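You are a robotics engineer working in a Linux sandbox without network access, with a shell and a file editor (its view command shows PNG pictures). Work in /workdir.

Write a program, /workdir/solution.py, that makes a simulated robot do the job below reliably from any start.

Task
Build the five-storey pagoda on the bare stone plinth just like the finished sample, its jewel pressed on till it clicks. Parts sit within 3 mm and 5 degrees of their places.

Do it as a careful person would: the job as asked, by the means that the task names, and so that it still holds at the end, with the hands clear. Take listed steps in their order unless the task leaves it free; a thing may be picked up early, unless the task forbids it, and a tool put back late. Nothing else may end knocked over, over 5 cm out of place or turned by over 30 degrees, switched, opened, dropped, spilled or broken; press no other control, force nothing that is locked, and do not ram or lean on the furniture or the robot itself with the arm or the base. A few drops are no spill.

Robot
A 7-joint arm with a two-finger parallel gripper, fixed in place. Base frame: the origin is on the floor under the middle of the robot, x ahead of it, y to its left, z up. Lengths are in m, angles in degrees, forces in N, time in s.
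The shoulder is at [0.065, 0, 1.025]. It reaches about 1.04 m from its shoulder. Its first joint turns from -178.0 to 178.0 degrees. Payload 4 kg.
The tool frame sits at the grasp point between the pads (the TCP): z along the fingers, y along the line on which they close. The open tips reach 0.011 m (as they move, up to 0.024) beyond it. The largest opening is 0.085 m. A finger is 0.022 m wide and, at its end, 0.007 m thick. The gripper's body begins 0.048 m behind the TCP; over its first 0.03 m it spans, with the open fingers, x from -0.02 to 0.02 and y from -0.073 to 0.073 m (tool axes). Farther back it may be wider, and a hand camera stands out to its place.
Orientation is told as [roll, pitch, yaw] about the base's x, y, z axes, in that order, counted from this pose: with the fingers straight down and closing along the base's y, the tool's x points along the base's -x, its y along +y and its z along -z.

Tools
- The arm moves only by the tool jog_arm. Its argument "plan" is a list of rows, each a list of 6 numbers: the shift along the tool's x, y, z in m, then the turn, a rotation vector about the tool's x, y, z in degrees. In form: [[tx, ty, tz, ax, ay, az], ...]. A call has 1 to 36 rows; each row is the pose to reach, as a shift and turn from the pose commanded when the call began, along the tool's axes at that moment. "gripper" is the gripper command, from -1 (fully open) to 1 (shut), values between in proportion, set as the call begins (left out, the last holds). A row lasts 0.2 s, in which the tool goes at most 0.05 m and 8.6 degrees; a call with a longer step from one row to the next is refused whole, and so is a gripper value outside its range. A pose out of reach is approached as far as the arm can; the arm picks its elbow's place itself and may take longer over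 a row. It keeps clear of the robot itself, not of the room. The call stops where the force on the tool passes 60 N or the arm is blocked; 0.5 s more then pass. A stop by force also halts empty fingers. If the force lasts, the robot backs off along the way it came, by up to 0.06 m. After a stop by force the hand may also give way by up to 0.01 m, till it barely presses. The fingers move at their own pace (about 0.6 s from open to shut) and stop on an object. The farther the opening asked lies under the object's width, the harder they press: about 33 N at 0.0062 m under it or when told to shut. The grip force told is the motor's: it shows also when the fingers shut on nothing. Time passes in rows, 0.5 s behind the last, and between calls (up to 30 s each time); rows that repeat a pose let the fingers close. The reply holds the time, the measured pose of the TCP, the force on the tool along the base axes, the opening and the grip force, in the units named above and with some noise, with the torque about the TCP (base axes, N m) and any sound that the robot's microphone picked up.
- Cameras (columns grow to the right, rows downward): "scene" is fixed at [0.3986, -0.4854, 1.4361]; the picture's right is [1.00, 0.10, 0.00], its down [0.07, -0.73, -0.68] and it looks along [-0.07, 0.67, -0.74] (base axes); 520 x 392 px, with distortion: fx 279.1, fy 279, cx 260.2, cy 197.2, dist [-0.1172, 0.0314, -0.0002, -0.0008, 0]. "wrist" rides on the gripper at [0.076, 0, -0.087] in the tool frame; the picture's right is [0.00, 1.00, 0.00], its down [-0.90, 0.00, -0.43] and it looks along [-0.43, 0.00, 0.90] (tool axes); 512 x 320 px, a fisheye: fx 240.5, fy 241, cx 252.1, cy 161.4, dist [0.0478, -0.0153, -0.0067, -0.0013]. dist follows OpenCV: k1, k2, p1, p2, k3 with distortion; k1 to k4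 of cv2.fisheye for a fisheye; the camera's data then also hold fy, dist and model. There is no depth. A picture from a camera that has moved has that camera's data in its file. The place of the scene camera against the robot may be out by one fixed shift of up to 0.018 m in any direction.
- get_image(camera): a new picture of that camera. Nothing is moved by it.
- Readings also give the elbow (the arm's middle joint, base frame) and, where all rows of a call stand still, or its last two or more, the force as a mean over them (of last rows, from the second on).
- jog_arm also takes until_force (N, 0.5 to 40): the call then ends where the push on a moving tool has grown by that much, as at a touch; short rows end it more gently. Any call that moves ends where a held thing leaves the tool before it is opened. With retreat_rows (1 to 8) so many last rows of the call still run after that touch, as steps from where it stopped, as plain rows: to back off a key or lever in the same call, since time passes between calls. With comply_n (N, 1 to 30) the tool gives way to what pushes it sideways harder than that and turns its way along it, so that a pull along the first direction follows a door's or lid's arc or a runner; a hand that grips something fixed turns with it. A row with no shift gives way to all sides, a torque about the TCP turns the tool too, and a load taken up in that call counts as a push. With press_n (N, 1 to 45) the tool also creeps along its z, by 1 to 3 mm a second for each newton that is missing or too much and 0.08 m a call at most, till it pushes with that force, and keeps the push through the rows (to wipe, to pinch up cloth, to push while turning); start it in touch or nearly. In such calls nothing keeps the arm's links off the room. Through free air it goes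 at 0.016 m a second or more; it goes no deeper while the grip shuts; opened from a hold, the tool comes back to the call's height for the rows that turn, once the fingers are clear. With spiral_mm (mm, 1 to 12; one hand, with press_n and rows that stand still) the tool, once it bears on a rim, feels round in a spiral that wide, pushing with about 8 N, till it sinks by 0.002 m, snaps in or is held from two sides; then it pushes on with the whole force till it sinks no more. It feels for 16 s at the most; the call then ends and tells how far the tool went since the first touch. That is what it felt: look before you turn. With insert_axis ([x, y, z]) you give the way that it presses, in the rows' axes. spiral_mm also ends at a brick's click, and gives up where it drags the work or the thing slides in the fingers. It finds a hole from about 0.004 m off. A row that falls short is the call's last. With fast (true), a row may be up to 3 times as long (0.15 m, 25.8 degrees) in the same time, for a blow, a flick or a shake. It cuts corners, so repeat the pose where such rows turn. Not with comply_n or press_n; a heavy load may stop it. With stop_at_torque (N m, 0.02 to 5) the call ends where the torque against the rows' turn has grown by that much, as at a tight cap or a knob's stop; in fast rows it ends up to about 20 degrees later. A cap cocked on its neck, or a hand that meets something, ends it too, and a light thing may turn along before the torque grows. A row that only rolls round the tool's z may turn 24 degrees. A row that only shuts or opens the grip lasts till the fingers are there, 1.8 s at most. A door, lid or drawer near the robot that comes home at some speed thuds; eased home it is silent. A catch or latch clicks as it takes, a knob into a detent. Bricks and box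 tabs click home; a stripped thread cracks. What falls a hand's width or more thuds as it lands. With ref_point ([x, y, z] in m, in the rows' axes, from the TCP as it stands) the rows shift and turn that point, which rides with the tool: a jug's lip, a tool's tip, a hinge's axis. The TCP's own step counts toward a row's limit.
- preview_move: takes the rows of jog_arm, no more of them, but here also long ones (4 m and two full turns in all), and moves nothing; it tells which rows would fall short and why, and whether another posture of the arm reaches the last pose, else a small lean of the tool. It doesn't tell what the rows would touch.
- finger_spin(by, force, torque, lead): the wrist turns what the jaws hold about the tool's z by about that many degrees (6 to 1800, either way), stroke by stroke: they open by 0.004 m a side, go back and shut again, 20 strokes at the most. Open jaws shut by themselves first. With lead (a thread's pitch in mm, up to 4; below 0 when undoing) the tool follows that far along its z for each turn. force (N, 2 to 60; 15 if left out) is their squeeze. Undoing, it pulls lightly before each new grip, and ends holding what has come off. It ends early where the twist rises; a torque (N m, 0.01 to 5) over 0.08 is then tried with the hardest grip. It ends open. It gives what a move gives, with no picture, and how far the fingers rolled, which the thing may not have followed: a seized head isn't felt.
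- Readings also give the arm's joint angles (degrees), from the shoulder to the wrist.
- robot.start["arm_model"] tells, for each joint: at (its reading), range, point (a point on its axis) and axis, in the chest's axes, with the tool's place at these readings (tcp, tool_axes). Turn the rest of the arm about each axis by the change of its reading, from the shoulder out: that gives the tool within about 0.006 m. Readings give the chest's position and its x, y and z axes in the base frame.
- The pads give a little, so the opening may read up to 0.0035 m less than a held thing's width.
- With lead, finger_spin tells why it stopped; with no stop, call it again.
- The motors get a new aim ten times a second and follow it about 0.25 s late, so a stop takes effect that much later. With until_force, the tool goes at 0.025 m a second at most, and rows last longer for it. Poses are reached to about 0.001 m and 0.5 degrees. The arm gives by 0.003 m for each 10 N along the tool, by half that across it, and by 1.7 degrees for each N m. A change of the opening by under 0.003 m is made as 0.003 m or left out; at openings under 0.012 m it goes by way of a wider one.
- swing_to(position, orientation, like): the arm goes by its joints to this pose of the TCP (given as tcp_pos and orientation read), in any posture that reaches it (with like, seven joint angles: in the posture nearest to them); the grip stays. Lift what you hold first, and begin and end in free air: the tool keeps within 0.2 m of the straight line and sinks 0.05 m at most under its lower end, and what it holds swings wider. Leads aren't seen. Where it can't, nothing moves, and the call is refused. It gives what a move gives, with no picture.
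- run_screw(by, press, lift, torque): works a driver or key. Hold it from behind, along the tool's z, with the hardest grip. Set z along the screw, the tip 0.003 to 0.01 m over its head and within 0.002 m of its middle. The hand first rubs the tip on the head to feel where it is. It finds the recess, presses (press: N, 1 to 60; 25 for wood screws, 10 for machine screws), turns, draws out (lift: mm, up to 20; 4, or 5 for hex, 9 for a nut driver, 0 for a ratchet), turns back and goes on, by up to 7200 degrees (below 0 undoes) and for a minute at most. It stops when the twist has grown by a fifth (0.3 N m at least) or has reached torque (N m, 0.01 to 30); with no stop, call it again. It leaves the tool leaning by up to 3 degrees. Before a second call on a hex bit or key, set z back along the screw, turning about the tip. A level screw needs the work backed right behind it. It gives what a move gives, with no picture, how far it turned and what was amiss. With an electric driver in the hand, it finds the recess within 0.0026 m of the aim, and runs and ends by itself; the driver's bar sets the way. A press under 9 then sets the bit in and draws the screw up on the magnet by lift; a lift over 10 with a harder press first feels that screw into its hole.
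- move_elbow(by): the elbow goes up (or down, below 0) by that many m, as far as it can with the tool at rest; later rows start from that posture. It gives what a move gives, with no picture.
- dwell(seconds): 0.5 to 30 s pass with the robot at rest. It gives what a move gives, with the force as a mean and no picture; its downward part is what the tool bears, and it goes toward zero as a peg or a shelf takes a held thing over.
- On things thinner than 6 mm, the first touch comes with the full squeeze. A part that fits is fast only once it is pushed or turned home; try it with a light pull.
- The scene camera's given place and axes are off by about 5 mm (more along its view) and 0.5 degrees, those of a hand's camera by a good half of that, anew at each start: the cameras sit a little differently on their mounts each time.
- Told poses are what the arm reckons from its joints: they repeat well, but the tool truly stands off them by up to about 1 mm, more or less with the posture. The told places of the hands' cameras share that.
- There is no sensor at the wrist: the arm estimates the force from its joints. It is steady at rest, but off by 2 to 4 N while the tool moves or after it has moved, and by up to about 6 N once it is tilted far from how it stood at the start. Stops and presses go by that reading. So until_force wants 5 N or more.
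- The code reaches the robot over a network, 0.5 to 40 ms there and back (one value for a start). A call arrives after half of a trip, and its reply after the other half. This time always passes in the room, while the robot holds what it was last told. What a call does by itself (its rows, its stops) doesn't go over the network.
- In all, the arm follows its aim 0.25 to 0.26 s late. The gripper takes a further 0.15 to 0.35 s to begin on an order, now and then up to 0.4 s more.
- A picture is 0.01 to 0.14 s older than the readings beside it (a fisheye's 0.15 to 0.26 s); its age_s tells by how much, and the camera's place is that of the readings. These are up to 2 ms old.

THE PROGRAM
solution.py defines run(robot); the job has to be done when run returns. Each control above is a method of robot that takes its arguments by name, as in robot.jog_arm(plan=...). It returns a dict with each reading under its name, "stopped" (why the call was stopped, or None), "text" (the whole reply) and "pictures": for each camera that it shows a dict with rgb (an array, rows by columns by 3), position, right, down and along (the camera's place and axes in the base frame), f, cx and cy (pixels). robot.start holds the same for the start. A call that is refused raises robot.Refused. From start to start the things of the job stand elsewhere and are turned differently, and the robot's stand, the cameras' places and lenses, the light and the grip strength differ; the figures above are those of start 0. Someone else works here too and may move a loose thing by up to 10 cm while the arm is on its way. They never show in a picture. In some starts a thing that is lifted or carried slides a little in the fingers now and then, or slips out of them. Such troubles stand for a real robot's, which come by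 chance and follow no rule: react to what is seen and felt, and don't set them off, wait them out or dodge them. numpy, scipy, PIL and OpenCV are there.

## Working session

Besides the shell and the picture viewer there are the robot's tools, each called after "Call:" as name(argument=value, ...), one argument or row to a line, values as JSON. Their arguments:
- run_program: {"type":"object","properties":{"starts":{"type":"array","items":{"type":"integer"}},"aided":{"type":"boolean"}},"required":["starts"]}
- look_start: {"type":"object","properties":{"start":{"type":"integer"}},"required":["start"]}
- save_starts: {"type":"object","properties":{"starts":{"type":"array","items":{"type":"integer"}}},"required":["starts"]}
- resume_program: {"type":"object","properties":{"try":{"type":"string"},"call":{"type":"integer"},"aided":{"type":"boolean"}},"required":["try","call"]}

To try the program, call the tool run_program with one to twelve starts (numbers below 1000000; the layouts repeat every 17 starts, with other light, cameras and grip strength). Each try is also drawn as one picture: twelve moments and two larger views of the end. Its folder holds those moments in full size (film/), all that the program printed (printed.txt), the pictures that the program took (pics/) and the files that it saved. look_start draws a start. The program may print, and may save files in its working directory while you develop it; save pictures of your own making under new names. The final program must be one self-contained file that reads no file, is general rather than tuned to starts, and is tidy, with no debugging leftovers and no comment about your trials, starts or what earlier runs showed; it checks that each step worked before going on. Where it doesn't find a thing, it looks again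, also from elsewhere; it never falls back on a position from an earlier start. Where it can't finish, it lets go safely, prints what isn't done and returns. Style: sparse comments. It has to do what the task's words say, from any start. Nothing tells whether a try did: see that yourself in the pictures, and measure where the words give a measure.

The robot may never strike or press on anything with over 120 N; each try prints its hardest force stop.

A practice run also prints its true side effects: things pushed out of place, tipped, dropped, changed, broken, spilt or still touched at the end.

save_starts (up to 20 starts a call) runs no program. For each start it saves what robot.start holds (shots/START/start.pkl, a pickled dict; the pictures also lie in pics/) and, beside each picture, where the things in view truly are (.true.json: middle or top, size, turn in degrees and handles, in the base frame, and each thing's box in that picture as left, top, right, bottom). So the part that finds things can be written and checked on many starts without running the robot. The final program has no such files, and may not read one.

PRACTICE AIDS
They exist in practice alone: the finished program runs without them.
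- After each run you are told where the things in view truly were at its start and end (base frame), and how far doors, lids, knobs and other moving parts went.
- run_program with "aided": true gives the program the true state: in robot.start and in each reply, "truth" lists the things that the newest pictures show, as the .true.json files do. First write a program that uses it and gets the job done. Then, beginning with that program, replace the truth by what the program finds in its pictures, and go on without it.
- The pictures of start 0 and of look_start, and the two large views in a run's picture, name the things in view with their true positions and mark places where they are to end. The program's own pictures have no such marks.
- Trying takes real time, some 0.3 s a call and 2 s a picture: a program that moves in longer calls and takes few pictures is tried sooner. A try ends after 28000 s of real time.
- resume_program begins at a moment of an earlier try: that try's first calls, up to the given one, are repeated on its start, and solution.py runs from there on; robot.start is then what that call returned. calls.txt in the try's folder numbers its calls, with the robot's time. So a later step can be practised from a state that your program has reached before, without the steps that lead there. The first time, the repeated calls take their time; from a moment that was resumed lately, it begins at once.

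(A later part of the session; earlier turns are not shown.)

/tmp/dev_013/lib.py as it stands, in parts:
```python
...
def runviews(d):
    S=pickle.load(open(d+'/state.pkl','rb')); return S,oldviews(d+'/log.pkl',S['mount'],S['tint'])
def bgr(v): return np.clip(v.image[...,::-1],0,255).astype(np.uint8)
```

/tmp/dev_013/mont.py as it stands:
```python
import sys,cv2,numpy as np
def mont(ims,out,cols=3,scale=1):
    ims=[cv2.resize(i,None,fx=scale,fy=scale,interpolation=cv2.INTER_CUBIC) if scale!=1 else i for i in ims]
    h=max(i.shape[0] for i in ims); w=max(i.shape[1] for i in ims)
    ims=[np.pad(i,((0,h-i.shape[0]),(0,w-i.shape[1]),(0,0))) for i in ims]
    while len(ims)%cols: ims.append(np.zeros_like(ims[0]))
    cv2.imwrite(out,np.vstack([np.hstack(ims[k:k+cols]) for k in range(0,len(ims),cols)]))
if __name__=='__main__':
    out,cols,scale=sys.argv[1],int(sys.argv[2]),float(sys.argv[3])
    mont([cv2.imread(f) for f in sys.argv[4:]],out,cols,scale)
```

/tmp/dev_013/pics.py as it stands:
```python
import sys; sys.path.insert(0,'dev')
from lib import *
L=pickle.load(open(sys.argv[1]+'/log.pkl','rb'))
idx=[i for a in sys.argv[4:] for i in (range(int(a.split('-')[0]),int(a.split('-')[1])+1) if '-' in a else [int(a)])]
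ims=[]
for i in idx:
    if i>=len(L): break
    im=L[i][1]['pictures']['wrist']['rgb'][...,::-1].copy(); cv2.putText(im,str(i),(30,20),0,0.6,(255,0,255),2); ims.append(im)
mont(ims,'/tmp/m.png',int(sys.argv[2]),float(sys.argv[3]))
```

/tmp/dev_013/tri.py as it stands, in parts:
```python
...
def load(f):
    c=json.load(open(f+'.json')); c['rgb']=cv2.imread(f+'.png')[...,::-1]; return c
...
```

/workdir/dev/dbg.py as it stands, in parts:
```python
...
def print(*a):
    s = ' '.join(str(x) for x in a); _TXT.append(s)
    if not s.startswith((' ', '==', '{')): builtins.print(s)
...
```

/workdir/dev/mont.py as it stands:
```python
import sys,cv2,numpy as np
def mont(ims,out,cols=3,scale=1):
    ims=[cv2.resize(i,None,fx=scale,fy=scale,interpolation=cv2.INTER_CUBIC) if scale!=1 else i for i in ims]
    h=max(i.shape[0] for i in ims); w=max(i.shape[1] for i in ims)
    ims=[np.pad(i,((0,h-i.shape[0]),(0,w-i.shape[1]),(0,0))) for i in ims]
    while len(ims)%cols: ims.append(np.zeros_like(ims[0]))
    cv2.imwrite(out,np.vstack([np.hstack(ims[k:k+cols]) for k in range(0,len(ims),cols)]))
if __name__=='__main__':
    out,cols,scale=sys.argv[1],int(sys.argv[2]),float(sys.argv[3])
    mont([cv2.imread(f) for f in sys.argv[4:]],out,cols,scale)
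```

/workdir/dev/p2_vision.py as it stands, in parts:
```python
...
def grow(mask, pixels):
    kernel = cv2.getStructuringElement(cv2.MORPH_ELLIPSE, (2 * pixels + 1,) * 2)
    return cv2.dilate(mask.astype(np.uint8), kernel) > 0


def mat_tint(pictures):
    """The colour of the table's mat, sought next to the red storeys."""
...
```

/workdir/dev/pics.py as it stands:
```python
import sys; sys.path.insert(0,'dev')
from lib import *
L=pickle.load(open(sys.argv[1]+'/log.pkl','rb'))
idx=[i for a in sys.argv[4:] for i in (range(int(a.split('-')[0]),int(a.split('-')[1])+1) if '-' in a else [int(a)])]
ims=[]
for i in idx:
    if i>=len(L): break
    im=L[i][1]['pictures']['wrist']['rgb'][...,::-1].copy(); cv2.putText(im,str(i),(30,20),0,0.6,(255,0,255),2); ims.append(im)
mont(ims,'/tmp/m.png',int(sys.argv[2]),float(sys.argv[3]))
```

Call:
run_program(
  starts=[2,9,10,11,12,13,14,15,16],
)

```text
start 2: the program ran to its end; ended at 712 s after 416 calls; force stops 0; side effects: none; picture: runs/025_start2/film.png
truly, at the start (base frame, m): pagoda plinth middle [0.465, 0.318, 0.746], turned -47.0 degrees; largest storey middle [0.243, 0.365, 0.749], turned -41.0 degrees; largest roof middle [0.382, 0.443, 0.744], turned -33.0 degrees; large storey middle [0.747, -0.071, 0.745], turned -38.0 degrees; large roof middle [0.566, 0.166, 0.744], turned -71.0 degrees; medium storey middle [0.674, -0.108, 0.745], turned -11.0 degrees; medium roof middle [0.145, 0.622, 0.744], turned 118.0 degrees; small storey middle [0.071, 0.508, 0.745], turned 130.0 degrees; small roof middle [0.264, 0.54, 0.744], turned -30.0 degrees; smallest storey middle [0.189, 0.473, 0.745], turned -12.0 degrees; smallest roof middle [0.753, 0.054, 0.744], turned 55.0 degrees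; square spire foot middle [0.462, 0.113, 0.741], turned 156.0 degrees; spire mast middle [0.592, -0.036, 0.766], turned -90.0 degrees; lotus collar middle [0.393, 0.231, 0.735], turned -48.0 degrees; nine-ring sleeve middle [0.537, 0.031, 0.742], turned -159.0 degrees; flame ornament middle [0.305, 0.284, 0.738], turned -133.0 degrees
truly, at the end (base frame, m): pagoda plinth middle [0.465, 0.318, 0.746], turned -47.0 degrees; largest storey middle [0.465, 0.318, 0.769], turned -137.0 degrees; largest roof middle [0.465, 0.318, 0.796], turned -47.0 degrees; large storey middle [0.465, 0.318, 0.814], turned 43.0 degrees; large roof middle [0.466, 0.318, 0.837], turned -47.0 degrees; medium storey middle [0.466, 0.318, 0.855], turned 42.0 degrees; medium roof middle [0.466, 0.318, 0.878], turned 42.0 degrees; small storey middle [0.466, 0.318, 0.895], turned 42.0 degrees; small roof middle [0.466, 0.318, 0.919], turned -138.0 degrees; smallest storey middle [0.466, 0.317, 0.936], turned -48.0 degrees; smallest roof middle [0.466, 0.317, 0.96], turned 132.0 degrees; square spire foot middle [0.466, 0.316, 0.974], turned -138.0 degrees; spire mast middle [0.466, 0.316, 1.014], turned -49.0 degrees; lotus collar middle [0.465, 0.316, 0.996], turned 9.0 degrees; nine-ring sleeve middle [0.466, 0.316, 1.014], turned -117.0 degrees; flame ornament middle [0.466, 0.316, 1.034], turned 132.0 degrees
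calib [ 3.57 -1.73  2.62 -4.22  4.68 -3.34  0.81] rms 0.21192083450458268 56 sway 0.055420817110386086
The pagoda is built and its jewel has clicked home.

start 9: the program ran to its end; ended at 716 s after 411 calls; force stops 0; side effects: none; picture: runs/025_start9/film.png
truly, at the start (base frame, m): pagoda plinth middle [0.525, 0.324, 0.746], turned 57.0 degrees; largest storey middle [0.236, 0.409, 0.749], turned 119.0 degrees; largest roof middle [0.407, 0.428, 0.744], turned -46.0 degrees; large storey middle [0.769, -0.079, 0.745], turned 131.0 degrees; large roof middle [0.588, 0.18, 0.744], turned -57.0 degrees; medium storey middle [0.768, 0.095, 0.745], turned -46.0 degrees; medium roof middle [0.2, 0.591, 0.744], turned -78.0 degrees; small storey middle [0.505, 0.47, 0.745], turned -15.0 degrees; small roof middle [0.294, 0.498, 0.744], turned -140.0 degrees; smallest storey middle [0.075, 0.547, 0.745], turned 139.0 degrees; smallest roof middle [0.73, -0.01, 0.744], turned 133.0 degrees; square spire foot middle [0.712, 0.164, 0.741], turned 161.0 degrees; spire mast middle [0.569, 0.07, 0.766], turned -47.0 degrees; lotus collar middle [0.456, 0.184, 0.735], turned -141.0 degrees; nine-ring sleeve middle [0.505, 0.116, 0.742], turned 85.0 degrees; flame ornament middle [0.442, 0.264, 0.738], turned -135.0 degrees
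truly, at the end (base frame, m): pagoda plinth middle [0.524, 0.324, 0.746], turned 56.0 degrees; largest storey middle [0.525, 0.324, 0.769], turned 56.0 degrees; largest roof middle [0.524, 0.324, 0.796], turned -124.0 degrees; large storey middle [0.524, 0.324, 0.814], turned -124.0 degrees; large roof middle [0.524, 0.324, 0.837], turned -34.0 degrees; medium storey middle [0.524, 0.324, 0.855], turned -33.0 degrees; medium roof middle [0.524, 0.324, 0.878], turned -124.0 degrees; small storey middle [0.524, 0.324, 0.895], turned 56.0 degrees; small roof middle [0.524, 0.324, 0.919], turned -124.0 degrees; smallest storey middle [0.524, 0.324, 0.936], turned 146.0 degrees; smallest roof middle [0.524, 0.324, 0.96], turned 147.0 degrees; square spire foot middle [0.524, 0.324, 0.974], turned -123.0 degrees; spire mast middle [0.523, 0.324, 1.014], turned -20.0 degrees; lotus collar middle [0.523, 0.324, 0.996], turned -114.0 degrees; nine-ring sleeve middle [0.524, 0.324, 1.014], turned 112.0 degrees; flame ornament middle [0.523, 0.325, 1.034], turned 147.0 degrees
calib [-0.72  2.25  4.23  0.65 -1.47  0.88  0.48] rms 0.25301760542057095 52 sway 0.05559420689934212
The pagoda is built and its jewel has clicked home.

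start 10: the program ran to its end; ended at 95 s after 53 calls; force stops 3, the hardest at 66 N; side effects: soroban rod holder was pushed out of place; soroban leaflet was pushed out of place; picture: runs/025_start10/film.png
truly, at the start (base frame, m): pagoda plinth middle [0.386, 0.313, 0.746], turned -47.0 degrees; largest storey middle [0.12, 0.466, 0.749], turned 6.0 degrees; largest roof middle [0.321, 0.458, 0.744], turned -49.0 degrees; large storey middle [0.504, 0.053, 0.745], turned -50.0 degrees; large roof middle [0.498, 0.229, 0.744], turned -42.0 degrees; medium storey middle [0.552, -0.034, 0.745], turned 39.0 degrees; medium roof middle [0.09, 0.605, 0.744], turned -89.0 degrees; small storey middle [-0.027, 0.633, 0.745], turned -29.0 degrees; small roof middle [0.19, 0.536, 0.744], turned 38.0 degrees; smallest storey middle [0.037, 0.503, 0.745], turned 130.0 degrees; smallest roof middle [0.705, -0.033, 0.744], turned 153.0 degrees; square spire foot middle [0.615, 0.147, 0.741], turned 166.0 degrees; spire mast middle [0.55, 0.098, 0.766], turned -162.0 degrees; lotus collar middle [0.313, 0.199, 0.735], turned 169.0 degrees; nine-ring sleeve middle [0.231, 0.258, 0.742], turned -94.0 degrees; flame ornament middle [0.281, 0.248, 0.738], turned -122.0 degrees
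truly, at the end (base frame, m): pagoda plinth middle [0.31, 0.338, 0.746], turned 11.0 degrees; largest storey middle [0.12, 0.466, 0.749], turned 6.0 degrees; largest roof middle [0.308, 0.47, 0.744], turned -66.0 degrees; large storey middle [0.504, 0.053, 0.745], turned -50.0 degrees; large roof middle [0.478, 0.22, 0.744], turned -51.0 degrees; medium storey middle [0.552, -0.034, 0.745], turned 39.0 degrees; medium roof middle [0.09, 0.605, 0.744], turned -89.0 degrees; small storey middle [-0.027, 0.633, 0.745], turned -29.0 degrees; small roof middle [0.19, 0.536, 0.744], turned 38.0 degrees; smallest storey middle [0.037, 0.503, 0.745], turned 130.0 degrees; smallest roof middle [0.703, -0.042, 0.744], turned 150.0 degrees; square spire foot middle [0.578, 0.121, 0.741], turned 124.0 degrees; spire mast middle [0.55, 0.098, 0.766], turned -162.0 degrees; lotus collar middle [0.313, 0.199, 0.735], turned 169.0 degrees; nine-ring sleeve middle [0.231, 0.258, 0.742], turned -94.0 degrees
Stopped: the plinth was not found on the table.
Not done: put on the largest storey, put on the largest roof, put on the large storey, put on the large roof, put on the medium storey, put on the medium roof, put on the small storey, put on the small roof, put on the smallest storey, put on the smallest roof, put on the spire foot, put on the mast, put on the lotus collar, put on the nine-ring sleeve, put on the flame ornament, put on the jewel, press the jewel home.

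start 11: the program ran to its end; ended at 757 s after 438 calls; force stops 0; side effects: none; picture: runs/025_start11/film.png
truly, at the start (base frame, m): pagoda plinth middle [0.468, 0.357, 0.746], turned -41.0 degrees; largest storey middle [0.234, 0.41, 0.749], turned -131.0 degrees; largest roof middle [0.372, 0.485, 0.744], turned -51.0 degrees; large storey middle [0.758, 0.038, 0.745], turned -165.0 degrees; large roof middle [0.596, 0.233, 0.744], turned -49.0 degrees; medium storey middle [0.802, 0.108, 0.745], turned 71.0 degrees; medium roof middle [0.133, 0.632, 0.744], turned -56.0 degrees; small storey middle [0.394, 0.276, 0.745], turned -126.0 degrees; small roof middle [0.246, 0.58, 0.744], turned 130.0 degrees; smallest storey middle [0.152, 0.479, 0.745], turned -128.0 degrees; smallest roof middle [0.683, 0.163, 0.744], turned -65.0 degrees; square spire foot middle [0.601, 0.069, 0.741], turned 0.0 degrees; spire mast middle [0.768, -0.046, 0.766], turned 145.0 degrees; lotus collar middle [0.42, 0.172, 0.735], turned 7.0 degrees; nine-ring sleeve middle [0.334, 0.353, 0.742], turned -12.0 degrees; flame ornament middle [0.265, 0.471, 0.738], turned -67.0 degrees
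truly, at the end (base frame, m): pagoda plinth middle [0.468, 0.357, 0.746], turned -41.0 degrees; largest roof middle [0.468, 0.357, 0.796], turned -41.0 degrees; large roof middle [0.469, 0.357, 0.837], turned -41.0 degrees; medium roof middle [0.469, 0.358, 0.878], turned -131.0 degrees; small roof middle [0.469, 0.358, 0.919], turned 139.0 degrees; smallest storey middle [0.469, 0.358, 0.936], turned -131.0 degrees; smallest roof middle [0.468, 0.358, 0.96], turned -41.0 degrees; square spire foot middle [0.468, 0.358, 0.974], turned 49.0 degrees; spire mast middle [0.468, 0.358, 1.014], turned -167.0 degrees; lotus collar middle [0.468, 0.358, 0.996], turned 27.0 degrees; nine-ring sleeve middle [0.468, 0.358, 1.014], turned -8.0 degrees; flame ornament middle [0.469, 0.358, 1.034], turned -130.0 degrees; spire jewel middle [0.468, 0.358, 1.053], turned 149.0 degrees
calib [2.56 0.71 2.47 0.47 2.6  4.57 2.17] rms 0.26580974502810756 46 sway 0.06228599245405315
Trying again: the largest storey is not where it was.
Trying again: the largest roof is not where it was.
The pagoda is built and its jewel has clicked home.

start 12: the program ran to its end; ended at 759 s after 442 calls; force stops 0; side effects: none; picture: runs/025_start12/film.png
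truly, at the start (base frame, m): pagoda plinth middle [0.468, 0.324, 0.746], turned -40.0 degrees; largest storey middle [0.052, 0.622, 0.749], turned 147.0 degrees; largest roof middle [0.294, 0.395, 0.744], turned -132.0 degrees; large storey middle [0.367, 0.241, 0.745], turned -52.0 degrees; large roof middle [0.56, 0.22, 0.744], turned -47.0 degrees; medium storey middle [0.72, 0.112, 0.745], turned 33.0 degrees; medium roof middle [0.178, 0.601, 0.744], turned -50.0 degrees; small storey middle [0.156, 0.417, 0.745], turned -44.0 degrees; small roof middle [0.244, 0.508, 0.744], turned -35.0 degrees; smallest storey middle [0.106, 0.464, 0.745], turned 98.0 degrees; smallest roof middle [0.61, 0.082, 0.744], turned 79.0 degrees; square spire foot middle [0.521, 0.125, 0.741], turned 146.0 degrees; spire mast middle [0.439, 0.097, 0.766], turned -50.0 degrees; lotus collar middle [0.745, 0.017, 0.735], turned -27.0 degrees; nine-ring sleeve middle [0.489, 0.18, 0.742], turned -110.0 degrees; flame ornament middle [0.373, 0.169, 0.738], turned -139.0 degrees
truly, at the end (base frame, m): pagoda plinth middle [0.468, 0.325, 0.746], turned -40.0 degrees; largest roof middle [0.468, 0.325, 0.796], turned -130.0 degrees; large roof middle [0.468, 0.325, 0.837], turned -40.0 degrees; medium roof middle [0.468, 0.326, 0.878], turned -40.0 degrees; small storey middle [0.468, 0.326, 0.895], turned -130.0 degrees; small roof middle [0.468, 0.325, 0.919], turned -40.0 degrees; smallest storey middle [0.468, 0.325, 0.936], turned 50.0 degrees; smallest roof middle [0.468, 0.325, 0.96], turned 140.0 degrees; square spire foot middle [0.468, 0.326, 0.974], turned 140.0 degrees; spire mast middle [0.467, 0.325, 1.014], turned -34.0 degrees; lotus collar middle [0.467, 0.325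, 0.996], turned 7.0 degrees; nine-ring sleeve middle [0.468, 0.326, 1.014], turned -105.0 degrees; flame ornament middle [0.468, 0.326, 1.034], turned -130.0 degrees; spire jewel middle [0.467, 0.325, 1.053], turned -17.0 degrees
calib [-0.08  1.89  1.62 -3.66  8.16 -1.53 -0.1 ] rms 0.28391184907463246 63 sway 0.06499402550514477
The pagoda is built and its jewel has clicked home.

start 13: the program ran to its end; ended at 900 s after 515 calls; force stops 0; side effects: none; picture: runs/025_start13/film.png
truly, at the start (base frame, m): pagoda plinth middle [0.526, 0.221, 0.746], turned 135.0 degrees; largest storey middle [0.374, 0.356, 0.749], turned -134.0 degrees; largest roof middle [0.472, 0.426, 0.744], turned -39.0 degrees; large storey middle [0.678, 0.046, 0.745], turned -111.0 degrees; large roof middle [0.739, 0.209, 0.744], turned 48.0 degrees; medium storey middle [0.847, -0.118, 0.745], turned 0.0 degrees; medium roof middle [0.285, 0.578, 0.744], turned 137.0 degrees; small storey middle [0.336, 0.487, 0.745], turned 45.0 degrees; small roof middle [0.397, 0.534, 0.744], turned -48.0 degrees; smallest storey middle [0.23, 0.485, 0.745], turned -100.0 degrees; smallest roof middle [0.662, 0.298, 0.744], turned -49.0 degrees; square spire foot middle [0.588, 0.13, 0.741], turned -112.0 degrees; spire mast middle [0.931, 0.063, 0.766], turned 102.0 degrees; lotus collar middle [0.758, -0.062, 0.735], turned 143.0 degrees; nine-ring sleeve middle [0.763, 0.068, 0.742], turned 9.0 degrees; flame ornament middle [0.585, 0.34, 0.738], turned -161.0 degrees
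truly, at the end (base frame, m): pagoda plinth middle [0.525, 0.22, 0.746], turned 135.0 degrees; largest storey middle [0.525, 0.22, 0.769], turned -136.0 degrees; largest roof middle [0.526, 0.22, 0.796], turned -45.0 degrees; large storey middle [0.526, 0.22, 0.814], turned -45.0 degrees; large roof middle [0.526, 0.22, 0.837], turned 45.0 degrees; medium storey middle [0.526, 0.22, 0.855], turned 45.0 degrees; medium roof middle [0.526, 0.22, 0.878], turned 135.0 degrees; small storey middle [0.525, 0.22, 0.895], turned 45.0 degrees; small roof middle [0.525, 0.22, 0.919], turned -135.0 degrees; smallest storey middle [0.525, 0.22, 0.936], turned -135.0 degrees; smallest roof middle [0.525, 0.22, 0.96], turned 45.0 degrees; square spire foot middle [0.525, 0.22, 0.974], turned -45.0 degrees; spire mast middle [0.525, 0.22, 1.014], turned 133.0 degrees; lotus collar middle [0.525, 0.22, 0.996], turned 172.0 degrees; nine-ring sleeve middle [0.525, 0.22, 1.014], turned -43.0 degrees; flame ornament middle [0.525, 0.22, 1.034], turned 135.0 degrees
calib [-1.55  1.69  3.37 -0.94  3.29 -0.78 -0.13] rms 0.3135914035744324 58 sway 0.056442128741626324
Trying again: the largest roof slipped out.
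Trying again: the medium roof slipped out.
Trying again: the nine-ring sleeve slipped out.
Trying again: the nine-ring sleeve had fallen over.
Trying again: the nine-ring sleeve had fallen over.
The pagoda is built and its jewel has clicked home.

start 14: the program ran to its end; ended at 717 s after 405 calls; force stops 0; side effects: none; picture: runs/025_start14/film.png
truly, at the start (base frame, m): pagoda plinth middle [0.529, 0.344, 0.746], turned -51.0 degrees; largest storey middle [0.372, 0.365, 0.749], turned -151.0 degrees; largest roof middle [0.442, 0.463, 0.744], turned -44.0 degrees; large storey middle [0.598, 0.12, 0.745], turned -72.0 degrees; large roof middle [0.646, 0.247, 0.744], turned -111.0 degrees; medium storey middle [0.872, 0.101, 0.745], turned 139.0 degrees; medium roof middle [0.283, 0.653, 0.744], turned 166.0 degrees; small storey middle [0.208, 0.713, 0.745], turned -135.0 degrees; small roof middle [0.37, 0.561, 0.744], turned -43.0 degrees; smallest storey middle [0.262, 0.441, 0.745], turned -63.0 degrees; smallest roof middle [0.839, -0.042, 0.744], turned 58.0 degrees; square spire foot middle [0.489, 0.214, 0.741], turned 98.0 degrees; spire mast middle [0.739, -0.032, 0.766], turned 102.0 degrees; lotus collar middle [0.684, 0.126, 0.735], turned 122.0 degrees; nine-ring sleeve middle [0.728, 0.11, 0.742], turned 173.0 degrees; flame ornament middle [0.22, 0.511, 0.738], turned -10.0 degrees
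truly, at the end (base frame, m): pagoda plinth middle [0.529, 0.344, 0.746], turned -51.0 degrees; largest storey middle [0.529, 0.344, 0.769], turned -141.0 degrees; largest roof middle [0.529, 0.344, 0.796], turned -141.0 degrees; large storey middle [0.529, 0.344, 0.814], turned -51.0 degrees; large roof middle [0.53, 0.344, 0.837], turned -51.0 degrees; medium storey middle [0.529, 0.344, 0.855], turned 39.0 degrees; medium roof middle [0.529, 0.344, 0.878], turned 129.0 degrees; small storey middle [0.529, 0.344, 0.895], turned -141.0 degrees; small roof middle [0.529, 0.344, 0.919], turned -141.0 degrees; smallest storey middle [0.529, 0.344, 0.936], turned -51.0 degrees; smallest roof middle [0.529, 0.344, 0.96], turned 129.0 degrees; square spire foot middle [0.529, 0.343, 0.974], turned 129.0 degrees; spire mast middle [0.529, 0.343, 1.014], turned 141.0 degrees; lotus collar middle [0.529, 0.343, 0.996], turned 146.0 degrees; nine-ring sleeve middle [0.529, 0.343, 1.014], turned -163.0 degrees; flame ornament middle [0.53, 0.343, 1.034], turned -51.0 degrees
calib [ 2.2   0.67 -3.24 -1.57 -1.05 -2.83 -0.64] rms 0.27089875030631927 54 sway 0.03822863216985679
The pagoda is built and its jewel has clicked home.

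start 15: the program ran to its end; ended at 228 s after 118 calls; force stops 0; side effects: none; picture: runs/025_start15/film.png
truly, at the start (base frame, m): pagoda plinth middle [0.443, 0.252, 0.746], turned -61.0 degrees; largest storey middle [0.238, 0.285, 0.749], turned 131.0 degrees; largest roof middle [0.336, 0.357, 0.744], turned -44.0 degrees; large storey middle [0.696, -0.194, 0.745], turned 158.0 degrees; large roof middle [0.566, 0.154, 0.744], turned -68.0 degrees; medium storey middle [0.608, -0.034, 0.745], turned 127.0 degrees; medium roof middle [0.11, 0.581, 0.744], turned 65.0 degrees; small storey middle [0.155, 0.368, 0.745], turned 107.0 degrees; small roof middle [0.24, 0.426, 0.744], turned 31.0 degrees; smallest storey middle [0.125, 0.437, 0.745], turned 0.0 degrees; smallest roof middle [0.69, 0.05, 0.744], turned -47.0 degrees; square spire foot middle [0.481, 0.029, 0.741], turned 99.0 degrees; spire mast middle [0.798, -0.072, 0.766], turned 47.0 degrees; lotus collar middle [0.395, 0.103, 0.735], turned -11.0 degrees; nine-ring sleeve middle [0.538, -0.057, 0.742], turned 171.0 degrees; flame ornament middle [0.15, 0.296, 0.738], turned 46.0 degrees
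truly, at the end (base frame, m): pagoda plinth middle [0.443, 0.252, 0.746], turned -61.0 degrees; largest storey middle [0.238, 0.285, 0.749], turned 131.0 degrees; largest roof middle [0.336, 0.357, 0.744], turned -44.0 degrees; large storey middle [0.696, -0.194, 0.745], turned 158.0 degrees; large roof middle [0.566, 0.154, 0.744], turned -68.0 degrees; medium storey middle [0.608, -0.034, 0.745], turned 127.0 degrees; medium roof middle [0.11, 0.581, 0.744], turned 65.0 degrees; small storey middle [0.155, 0.368, 0.745], turned 107.0 degrees; small roof middle [0.24, 0.426, 0.744], turned 31.0 degrees; smallest storey middle [0.125, 0.437, 0.745], turned 0.0 degrees; smallest roof middle [0.69, 0.05, 0.744], turned -47.0 degrees; square spire foot middle [0.481, 0.029, 0.741], turned 99.0 degrees; spire mast middle [0.798, -0.072, 0.766], turned 47.0 degrees; lotus collar middle [0.395, 0.103, 0.735], turned -11.0 degrees; nine-ring sleeve middle [0.538, -0.057, 0.742], turned 171.0 degrees; flame ornament middle [0.15, 0.296, 0.738], turned 46.0 degrees
calib [-1.07  2.56  1.72 -5.71 -3.24 -5.01  0.38] rms 0.26740071544736 61 sway 0.05102754619933387
Stopped: the flame ornament was not found on the table.
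Not done: put on the largest storey, put on the largest roof, put on the large storey, put on the large roof, put on the medium storey, put on the medium roof, put on the small storey, put on the small roof, put on the smallest storey, put on the smallest roof, put on the spire foot, put on the mast, put on the lotus collar, put on the nine-ring sleeve, put on the flame ornament, put on the jewel, press the jewel home.

start 16: the program ran to its end; ended at 731 s after 429 calls; force stops 0; side effects: none; picture: runs/025_start16/film.png
truly, at the start (base frame, m): pagoda plinth middle [0.52, 0.327, 0.746], turned -43.0 degrees; largest storey middle [0.309, 0.347, 0.749], turned -170.0 degrees; largest roof middle [0.422, 0.426, 0.744], turned -42.0 degrees; large storey middle [0.575, 0.127, 0.745], turned 31.0 degrees; large roof middle [0.635, 0.23, 0.744], turned -111.0 degrees; medium storey middle [0.792, 0.052, 0.745], turned 128.0 degrees; medium roof middle [0.149, 0.691, 0.744], turned 134.0 degrees; small storey middle [0.268, 0.452, 0.745], turned 53.0 degrees; small roof middle [0.33, 0.518, 0.744], turned -159.0 degrees; smallest storey middle [0.173, 0.574, 0.745], turned -110.0 degrees; smallest roof middle [0.722, 0.128, 0.744], turned -2.0 degrees; square spire foot middle [0.774, -0.102, 0.741], turned -22.0 degrees; spire mast middle [0.806, -0.029, 0.766], turned -139.0 degrees; lotus collar middle [0.601, 0.029, 0.735], turned -156.0 degrees; nine-ring sleeve middle [0.408, 0.242, 0.742], turned -73.0 degrees; flame ornament middle [0.133, 0.532, 0.738], turned -3.0 degrees
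truly, at the end (base frame, m): pagoda plinth middle [0.519, 0.327, 0.746], turned -43.0 degrees; largest roof middle [0.519, 0.327, 0.796], turned -43.0 degrees; large roof middle [0.519, 0.328, 0.837], turned -43.0 degrees; medium roof middle [0.52, 0.328, 0.878], turned 137.0 degrees; small storey middle [0.52, 0.328, 0.895], turned 47.0 degrees; small roof middle [0.519, 0.328, 0.919], turned -133.0 degrees; smallest storey middle [0.52, 0.328, 0.936], turned -133.0 degrees; smallest roof middle [0.519, 0.328, 0.96], turned 47.0 degrees; square spire foot middle [0.52, 0.329, 0.974], turned 47.0 degrees; spire mast middle [0.52, 0.329, 1.014], turned -107.0 degrees; lotus collar middle [0.52, 0.329, 0.996], turned -122.0 degrees; nine-ring sleeve middle [0.52, 0.329, 1.014], turned -24.0 degrees; flame ornament middle [0.52, 0.329, 1.034], turned -43.0 degrees; spire jewel middle [0.52, 0.329, 1.053], turned -5.0 degrees
calib [ 2.59 -0.14  0.6  -2.16  0.41 -2.17 -0.17] rms 0.30438923709836585 56 sway 0.05712058295900184
Trying again: the spire foot slipped out.
The pagoda is built and its jewel has clicked home.
```

```bash
cd /workdir && cut -c1-200 runs/025_start10/trace.txt | head -60; head -30 runs/025_start10/calls.txt | cut -c1-200; python dev/pics.py runs/025_start10 4 0.9 0-11
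```

```text
   pic 0 call 5
   pic 1 call 7
   pic 2 call 9
   pic 3 call 11
  sorted 4 0 0 []
   go [ 0.62  0.29  0.91  0.   20.   27.19] 1 [21.3, 37.8, -9.3, 82.8, 8.5, 39.9, -5.9] 
   pic 4 call 13
   go [ 0.61  0.31  0.91  0.   20.   29.43] 1 [23.6, 36.8, -9.3, 84.0, 9.1, 40.0, -6.9] 
   pic 5 call 15
   go [ 0.59  0.32  0.91 -0.   20.   31.72] 1 [25.4, 36.1, -9.8, 85.4, 9.5, 39.3, -7.3] 
   pic 6 call 17
   go [ 0.57  0.34  0.91  0.   20.   34.05] 1 [27.3, 35.4, -10.4, 87.2, 10.1, 37.9, -7.5] 
   pic 7 call 19
   go [ 0.47  0.38  0.85  0.    0.   43.28] 1 [33.9, 42.0, -13.2, 79.0, 9.0, 55.7, -6.4] 
   go [ 0.51  0.43  0.84  0.   10.   43.83] 1 [35.3, 42.6, -13.2, 80.3, 11.0, 44.1, -6.9] stopped in row 5: the force on the tool passed its limit at 66 N (the readings are from after the stop); the c
   go [ 0.53  0.5   0.84  0.   20.   25.63] 1 [47.9, 45.5, -1.0, 76.1, 11.5, 35.5, -31.7] stopped in row 6: the arm was blocked (hand on something outside); the commanded pose is now the measured one
   go [ 0.74  0.14  0.84  0.   20.   74.72] 3 [-9.1, 60.5, -35.8, 51.7, 16.5, 63.2, 60.7] 
  sorted 4 16 15 []
   go [ 0.5   0.26  0.87  0.   10.   31.27] 3 [14.3, 33.7, -17.8, 98.8, 7.9, 38.3, -4.3] 
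   go [ 0.51  0.25  0.87  0.   10.   29.51] 1 [19.2, 33.3, -14.0, 98.7, 10.9, 39.0, -8.6] 
   pic 8 call 26
   go [ 0.52  0.24  0.87  0.   10.   27.78] 1 [22.6, 32.9, -10.8, 99.2, 13.7, 38.3, -12.2] 
   go [ 0.53  0.23  0.87  0.   10.   26.08] 1 [23.3, 33.0, -9.3, 99.2, 14.9, 37.6, -13.2] 
   go [ 0.54  0.22  0.87  0.   10.   24.42] 1 [17.5, 34.7, -11.0, 96.0, 11.6, 40.0, -9.5] 
   pic 9 call 30
   go [ 0.55  0.21  0.87  0.   10.   22.78] 1 [16.5, 35.0, -10.5, 95.6, 11.2, 39.7, -9.7] 
   pic 10 call 32
   go [ 0.47  0.4   0.85  0.    0.   44.07] 1 [13.5, 35.0, -13.6, 94.2, 8.3, 40.9, -6.1] stopped in row 3: the force on the tool passed its limit at 61 N (the readings are from after the stop); the co
  sorted 3 15 15 []
   go [ 0.64  0.29  0.88  0.   20.   27.19] 1 [14.1, 35.4, -13.3, 93.2, 8.9, 40.2, -6.0] stopped in row 2: the force on the tool passed its limit at 60 N (the readings are from after the stop); the co
   go [ 0.62  0.31  0.88  0.   20.   29.43] 1 [22.7, 41.5, -11.1, 83.4, 12.5, 36.2, -9.3] 
   pic 11 call 36
   go [ 0.61  0.31  0.88  0.   20.   51.72] 1 [11.5, 44.0, -24.3, 81.8, 13.5, 38.8, 15.7] 
   pic 12 call 38
   go [ 0.62  0.32  0.88  0.   20.   74.05] 1 [5.4, 50.4, -34.7, 72.9, 15.2, 49.3, 39.3] 
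   pic 13 call 40
   go [  0.64   0.24   0.85   0.    30.   -22.37] 1 [50.8, 44.2, 29.5, 88.2, 5.2, 31.8, -55.3] 
   go [ 0.72  0.14  0.84  0.   20.   54.37] 3 [-13.6, 49.7, -34.7, 78.4, 19.0, 36.4, 33.4] stopped in row 21: the arm was blocked (hand on something outside); the commanded pose is now the measured on
   go [ 0.78  0.15  0.85  0.   30.   76.8 ] 1 [-13.4, 68.7, -47.7, 42.7, 17.5, 65.5, 65.8] 
  sorted 3 22 21 []
   go [ 0.57  0.37  0.88 -0.   20.   14.05] 3 [39.0, 40.2, 0.3, 87.0, 9.9, 35.4, -30.1] 
   go [ 0.59  0.35  0.88  0.   20.   11.72] 1 [39.9, 41.9, 3.4, 81.6, 10.4, 39.7, -33.0] 
   pic 14 call 46
   go [ 0.61  0.34  0.88 -0.   20.    9.43] 1 [37.6, 42.2, 3.6, 80.6, 9.9, 39.7, -32.1] 
   pic 15 call 48
   go [ 0.63  0.32  0.88  0.   20.    7.19] 1 [35.5, 42.9, 4.0, 78.9, 9.1, 40.3, -31.9] 
   pic 16 call 50
  sorted 3 0 0 []
Stopped: the plinth was not found on the table.
   go [ 0.41  0.2   1.18  0.   25.   29.21] 1 [25.1, -5.4, -2.9, 91.4, -0.8, 69.2, 1.2] 
Not done: put on the largest storey, put on the largest roof, put on the large storey, put on the large roof, put on the medium storey, put on the medium roof, put on the small storey, put on the smal
1 1.6 s jog_arm
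2 2.9 s jog_arm
3 11.4 s swing_to
4 15.3 s jog_arm
5 15.3 s get_image
6 18.0 s jog_arm
7 18.0 s get_image
8 20.6 s jog_arm
9 20.6 s get_image
10 24.6 s jog_arm
11 24.6 s get_image
12 29.4 s jog_arm
13 29.5 s get_image
14 30.8 s jog_arm
15 30.9 s get_image
16 32.2 s jog_arm
17 32.2 s get_image
18 33.6 s jog_arm
19 33.6 s get_image
20 36.1 s jog_arm
21 37.8 s jog_arm
22 40.3 s jog_arm
23 45.6 s jog_arm
24 50.3 s jog_arm
25 51.6 s jog_arm
26 51.6 s get_image
27 53.0 s jog_arm
28 54.4 s jog_arm
29 55.9 s jog_arm
30 55.9 s get_image
```

View /tmp/m.png

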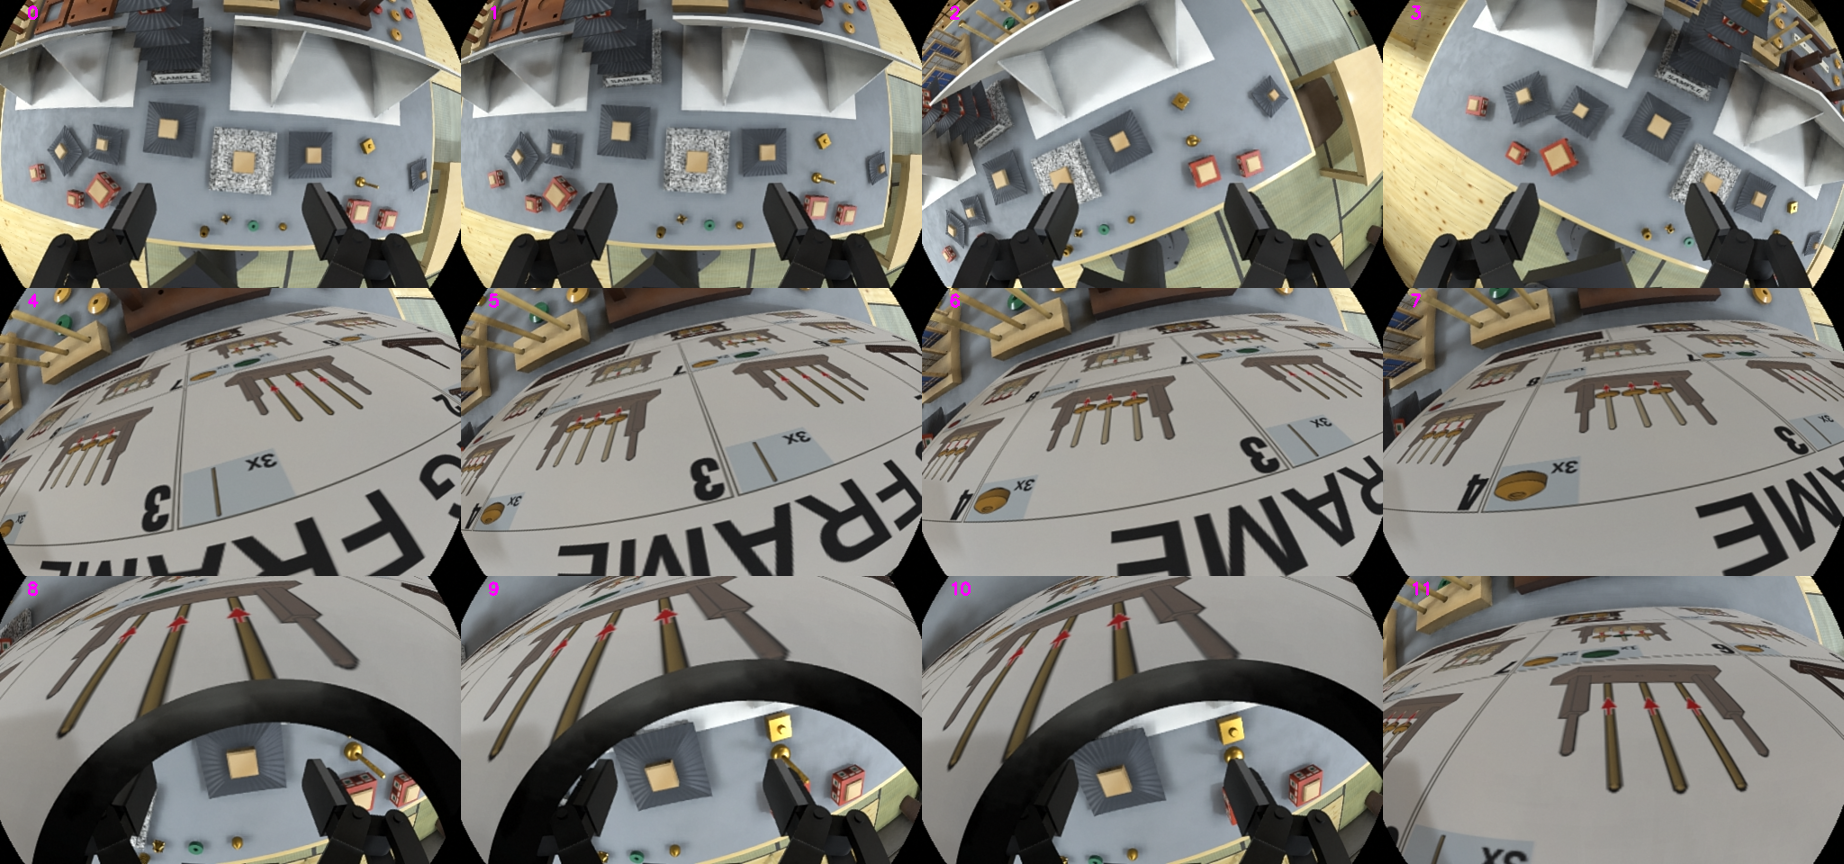

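```bash
cd /workdir && cat > /tmp/v3.py <<'E'
import sys; sys.path.insert(0,'dev')
from lib import *
d=sys.argv[1]
S,V=runviews(d); V=[v for t,v in V[:4]]; print(S['tint'])
ims=[]
for v in V:
    im=bgr(v).copy(); ims.append(im)
for v in V:
    im=bgr(v).copy(); im[v.mat]=im[v.mat]*0.5+np.array([127,0,127]); ims.append(im)
mont(ims,'/tmp/m.png',4,0.9)
v=V[0]
for (u,w) in ((300,240),(120,240),(30,150),(200,110),(330,110),(60,100),(400,80),(460,170)): print(u,w,v.image[w-2:w+3,u-2:u+3].mean((0,1)))
E
python /tmp/v3.py runs/025_start10
```

```text
[0.98 1.   1.  ]
300 240 [151.54 157.4  165.34]
120 240 [146.64 150.92 157.16]
30 150 [169.3  175.36 182.78]
200 110 [108.72 114.2  121.56]
330 110 [190.24 191.64 193.52]
60 100 [186.15 186.32 186.34]
400 80 [89.9  88.2  85.39]
460 170 [160.62 166.96 176.64]
```

View /tmp/m.png

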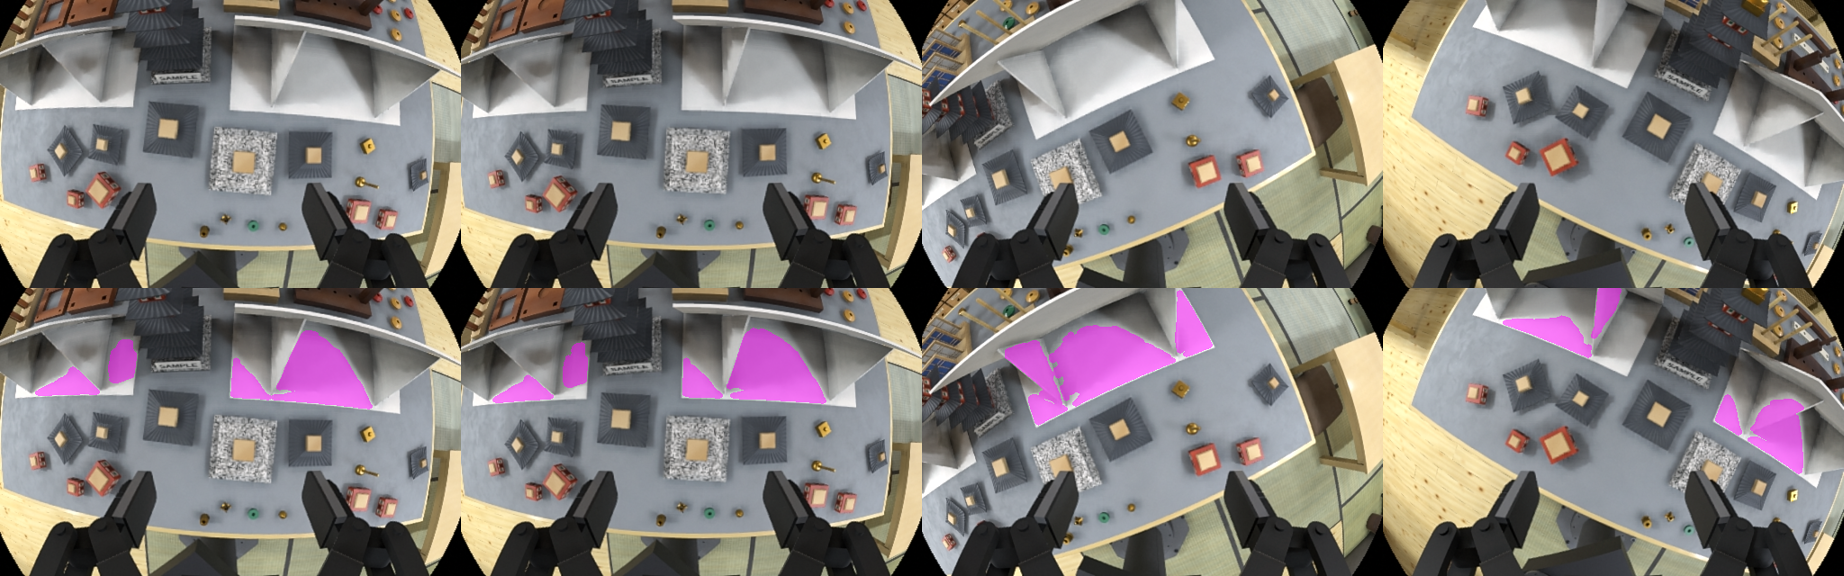

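```bash
cd /workdir && cat > /tmp/tint.py <<'E'
import sys; sys.path.insert(0,'dev')
from lib import *
def new_tint(rgb,dbg=False):
    soft = np.log(cv2.GaussianBlur(rgb.astype(np.float32), (0, 0), 1.5) + 8)
    r, g, b = np.log(cv2.GaussianBlur(rgb.astype(np.float32), (0, 0), 0.7) + 8).transpose(2, 0, 1)
    red = (r - g > 0.33) & (r - g > 1.5 * (g - b))
    tenons = ~grow(~(ndimage.binary_fill_holes(red) & ~red & (r - b > 0.2) & (g > np.log(110))), 2)
    labels = ndimage.label(~grow((np.hypot(*np.gradient(soft[..., 1])) > 0.022) | (g < np.log(50)), 1))[0]
    areas = np.bincount(labels.ravel())
    contact = np.bincount(labels[grow(tenons, 25)], minlength=len(areas)) * (areas > 1500)
    contact[0]=0
    k=contact.argmax(); o=np.sort(contact)[::-1]
    t=np.median(rgb[labels==k],axis=0); px=rgb[labels==k].astype(float); t=np.median(px/px[:,1:2],axis=0)
    return t,ndimage.label(tenons)[1],o[:3],areas[k],labels==k,tenons
ims=[]
for f in sorted(glob.glob('runs/0*_start*/log.pkl')):
    d=os.path.dirname(f); L=pickle.load(open(f,'rb'))
    if not L or not(L[0][0]=='over' or 'find_table' in L[0][0]): continue
    rgb=L[0][1]['pictures']['wrist']['rgb']; t,n,o,a,m,te=new_tint(rgb); old=mat_tint([rgb])
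    print(d[5:],np.round(np.log(t/old)*100,1) if old is not None else None,n,o,a)
    im=rgb[...,::-1].copy(); im[m]=im[m]*0.5+np.array([127,0,127]); im[te]=(0,255,0); ims.append(im)
mont(ims[-24:],'/tmp/m.png',6,0.6)
E
python /tmp/tint.py
```

```text
003_start0 [-0.1  0.   0.1] 2 [2646    0    0] 24512
005_start0 [-0.2  0.   0.1] 1 [1106    0    0] 25693
006_start11 [nan nan nan] 0 [0 0 0] 79532
006_start12 [nan nan nan] 0 [0 0 0] 82564
006_start5 [-0.2  0.  -0.1] 3 [2613    0    0] 22983
007_start0 [-0.3  0.   0.1] 2 [1404    0    0] 17959
007_start1 [ 0.1  0.  -0.2] 5 [2540   77    0] 20259
007_start2 [-0.1  0.  -0. ] 2 [2074    0    0] 35859
007_start3 [-0.2  0.  -0. ] 2 [1997    0    0] 33478
007_start4 [-0.3  0.  -0.6] 1 [758   0   0] 18798
007_start5 [-0.   0.  -0.3] 3 [2669    0    0] 24818
007_start6 [-0.1  0.  -0. ] 2 [3145    0    0] 21817
007_start7 [-0.   0.  -0.2] 2 [2383    0    0] 29360
007_start8 [-0.1  0.  -0.2] 3 [2765    0    0] 31984
008_start10 [-0.3  0.   0.1] 2 [3185    0    0] 26721
008_start13 [-0.3  0.  -0.2] 3 [2560   90    0] 33361
008_start14 [-0.1  0.  -0.1] 2 [2215   59    0] 28874
008_start15 [-0.   0.  -0.4] 2 [958   0   0] 29857
008_start16 [-0.1  0.   0.2] 2 [1546 1061    0] 15383
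008_start9 [-0.2  0.  -0.1] 1 [995   0   0] 36278
009_start0 [-0.2  0.   0. ] 3 [3136   45    0] 34871
010_start0 [-0.2  0.   0. ] 2 [2089    0    0] 31201
013_start0 [-0.2  0.   0. ] 2 [2089    0    0] 31201
021_start1 [-0.1  0.  -0.2] 2 [1955    0    0] 30629
021_start2 [nan nan nan] 0 [0 0 0] 89905
021_start3 [ 0.3  0.  -0.3] 2 [1733    0    0] 24343
022_start1 [-0.1  0.  -0.2] 2 [1955    0    0] 30629
022_start2 [nan nan nan] 0 [0 0 0] 90043
022_start3 [ 0.3  0.  -0.3] 2 [1723    0    0] 24159
023_start2 [nan nan nan] 0 [0 0 0] 89905
023_start4 [-0.4  0.  -0.7] 1 [1125    0    0] 21139
023_start5 [-0.2  0.   0. ] 2 [1867   25    5] 32717
023_start6 [-0.2  0.  -0.2] 2 [2051  134    0] 32913
023_start7 [ 0.1  0.  -0.3] 1 [1359    0    0] 33472
023_start8 [-0.   0.  -0.2] 2 [2149    0    0] 32277
025_start10 [-3.8  0.   5. ] 1 [775   0   0] 29636
025_start11 [-0.2  0.   0.1] 3 [2171    7    0] 33530
025_start12 [-0.1  0.  -0. ] 1 [1380    0    0] 32666
025_start13 [-0.1  0.  -0.1] 3 [2331   58    0] 32568
025_start14 [-0.1  0.  -0.1] 1 [1231    0    0] 30833
025_start15 [-0.1  0.  -0.1] 1 [1642    0    0] 29537
025_start16 [-0.2  0.  -0.1] 2 [1877    0    0] 29435
025_start2 [nan nan nan] 0 [0 0 0] 89905
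025_start9 [-0.2  0.  -0. ] 1 [864   0   0] 35737/tmp/tint.py:13: RuntimeWarning: divide by zero encountered in divide
  t=np.median(rgb[labels==k],axis=0); px=rgb[labels==k].astype(float); t=np.median(px/px[:,1:2],axis=0)
/tmp/tint.py:13: RuntimeWarning: invalid value encountered in divide
  t=np.median(rgb[labels==k],axis=0); px=rgb[labels==k].astype(float); t=np.median(px/px[:,1:2],axis=0)
```

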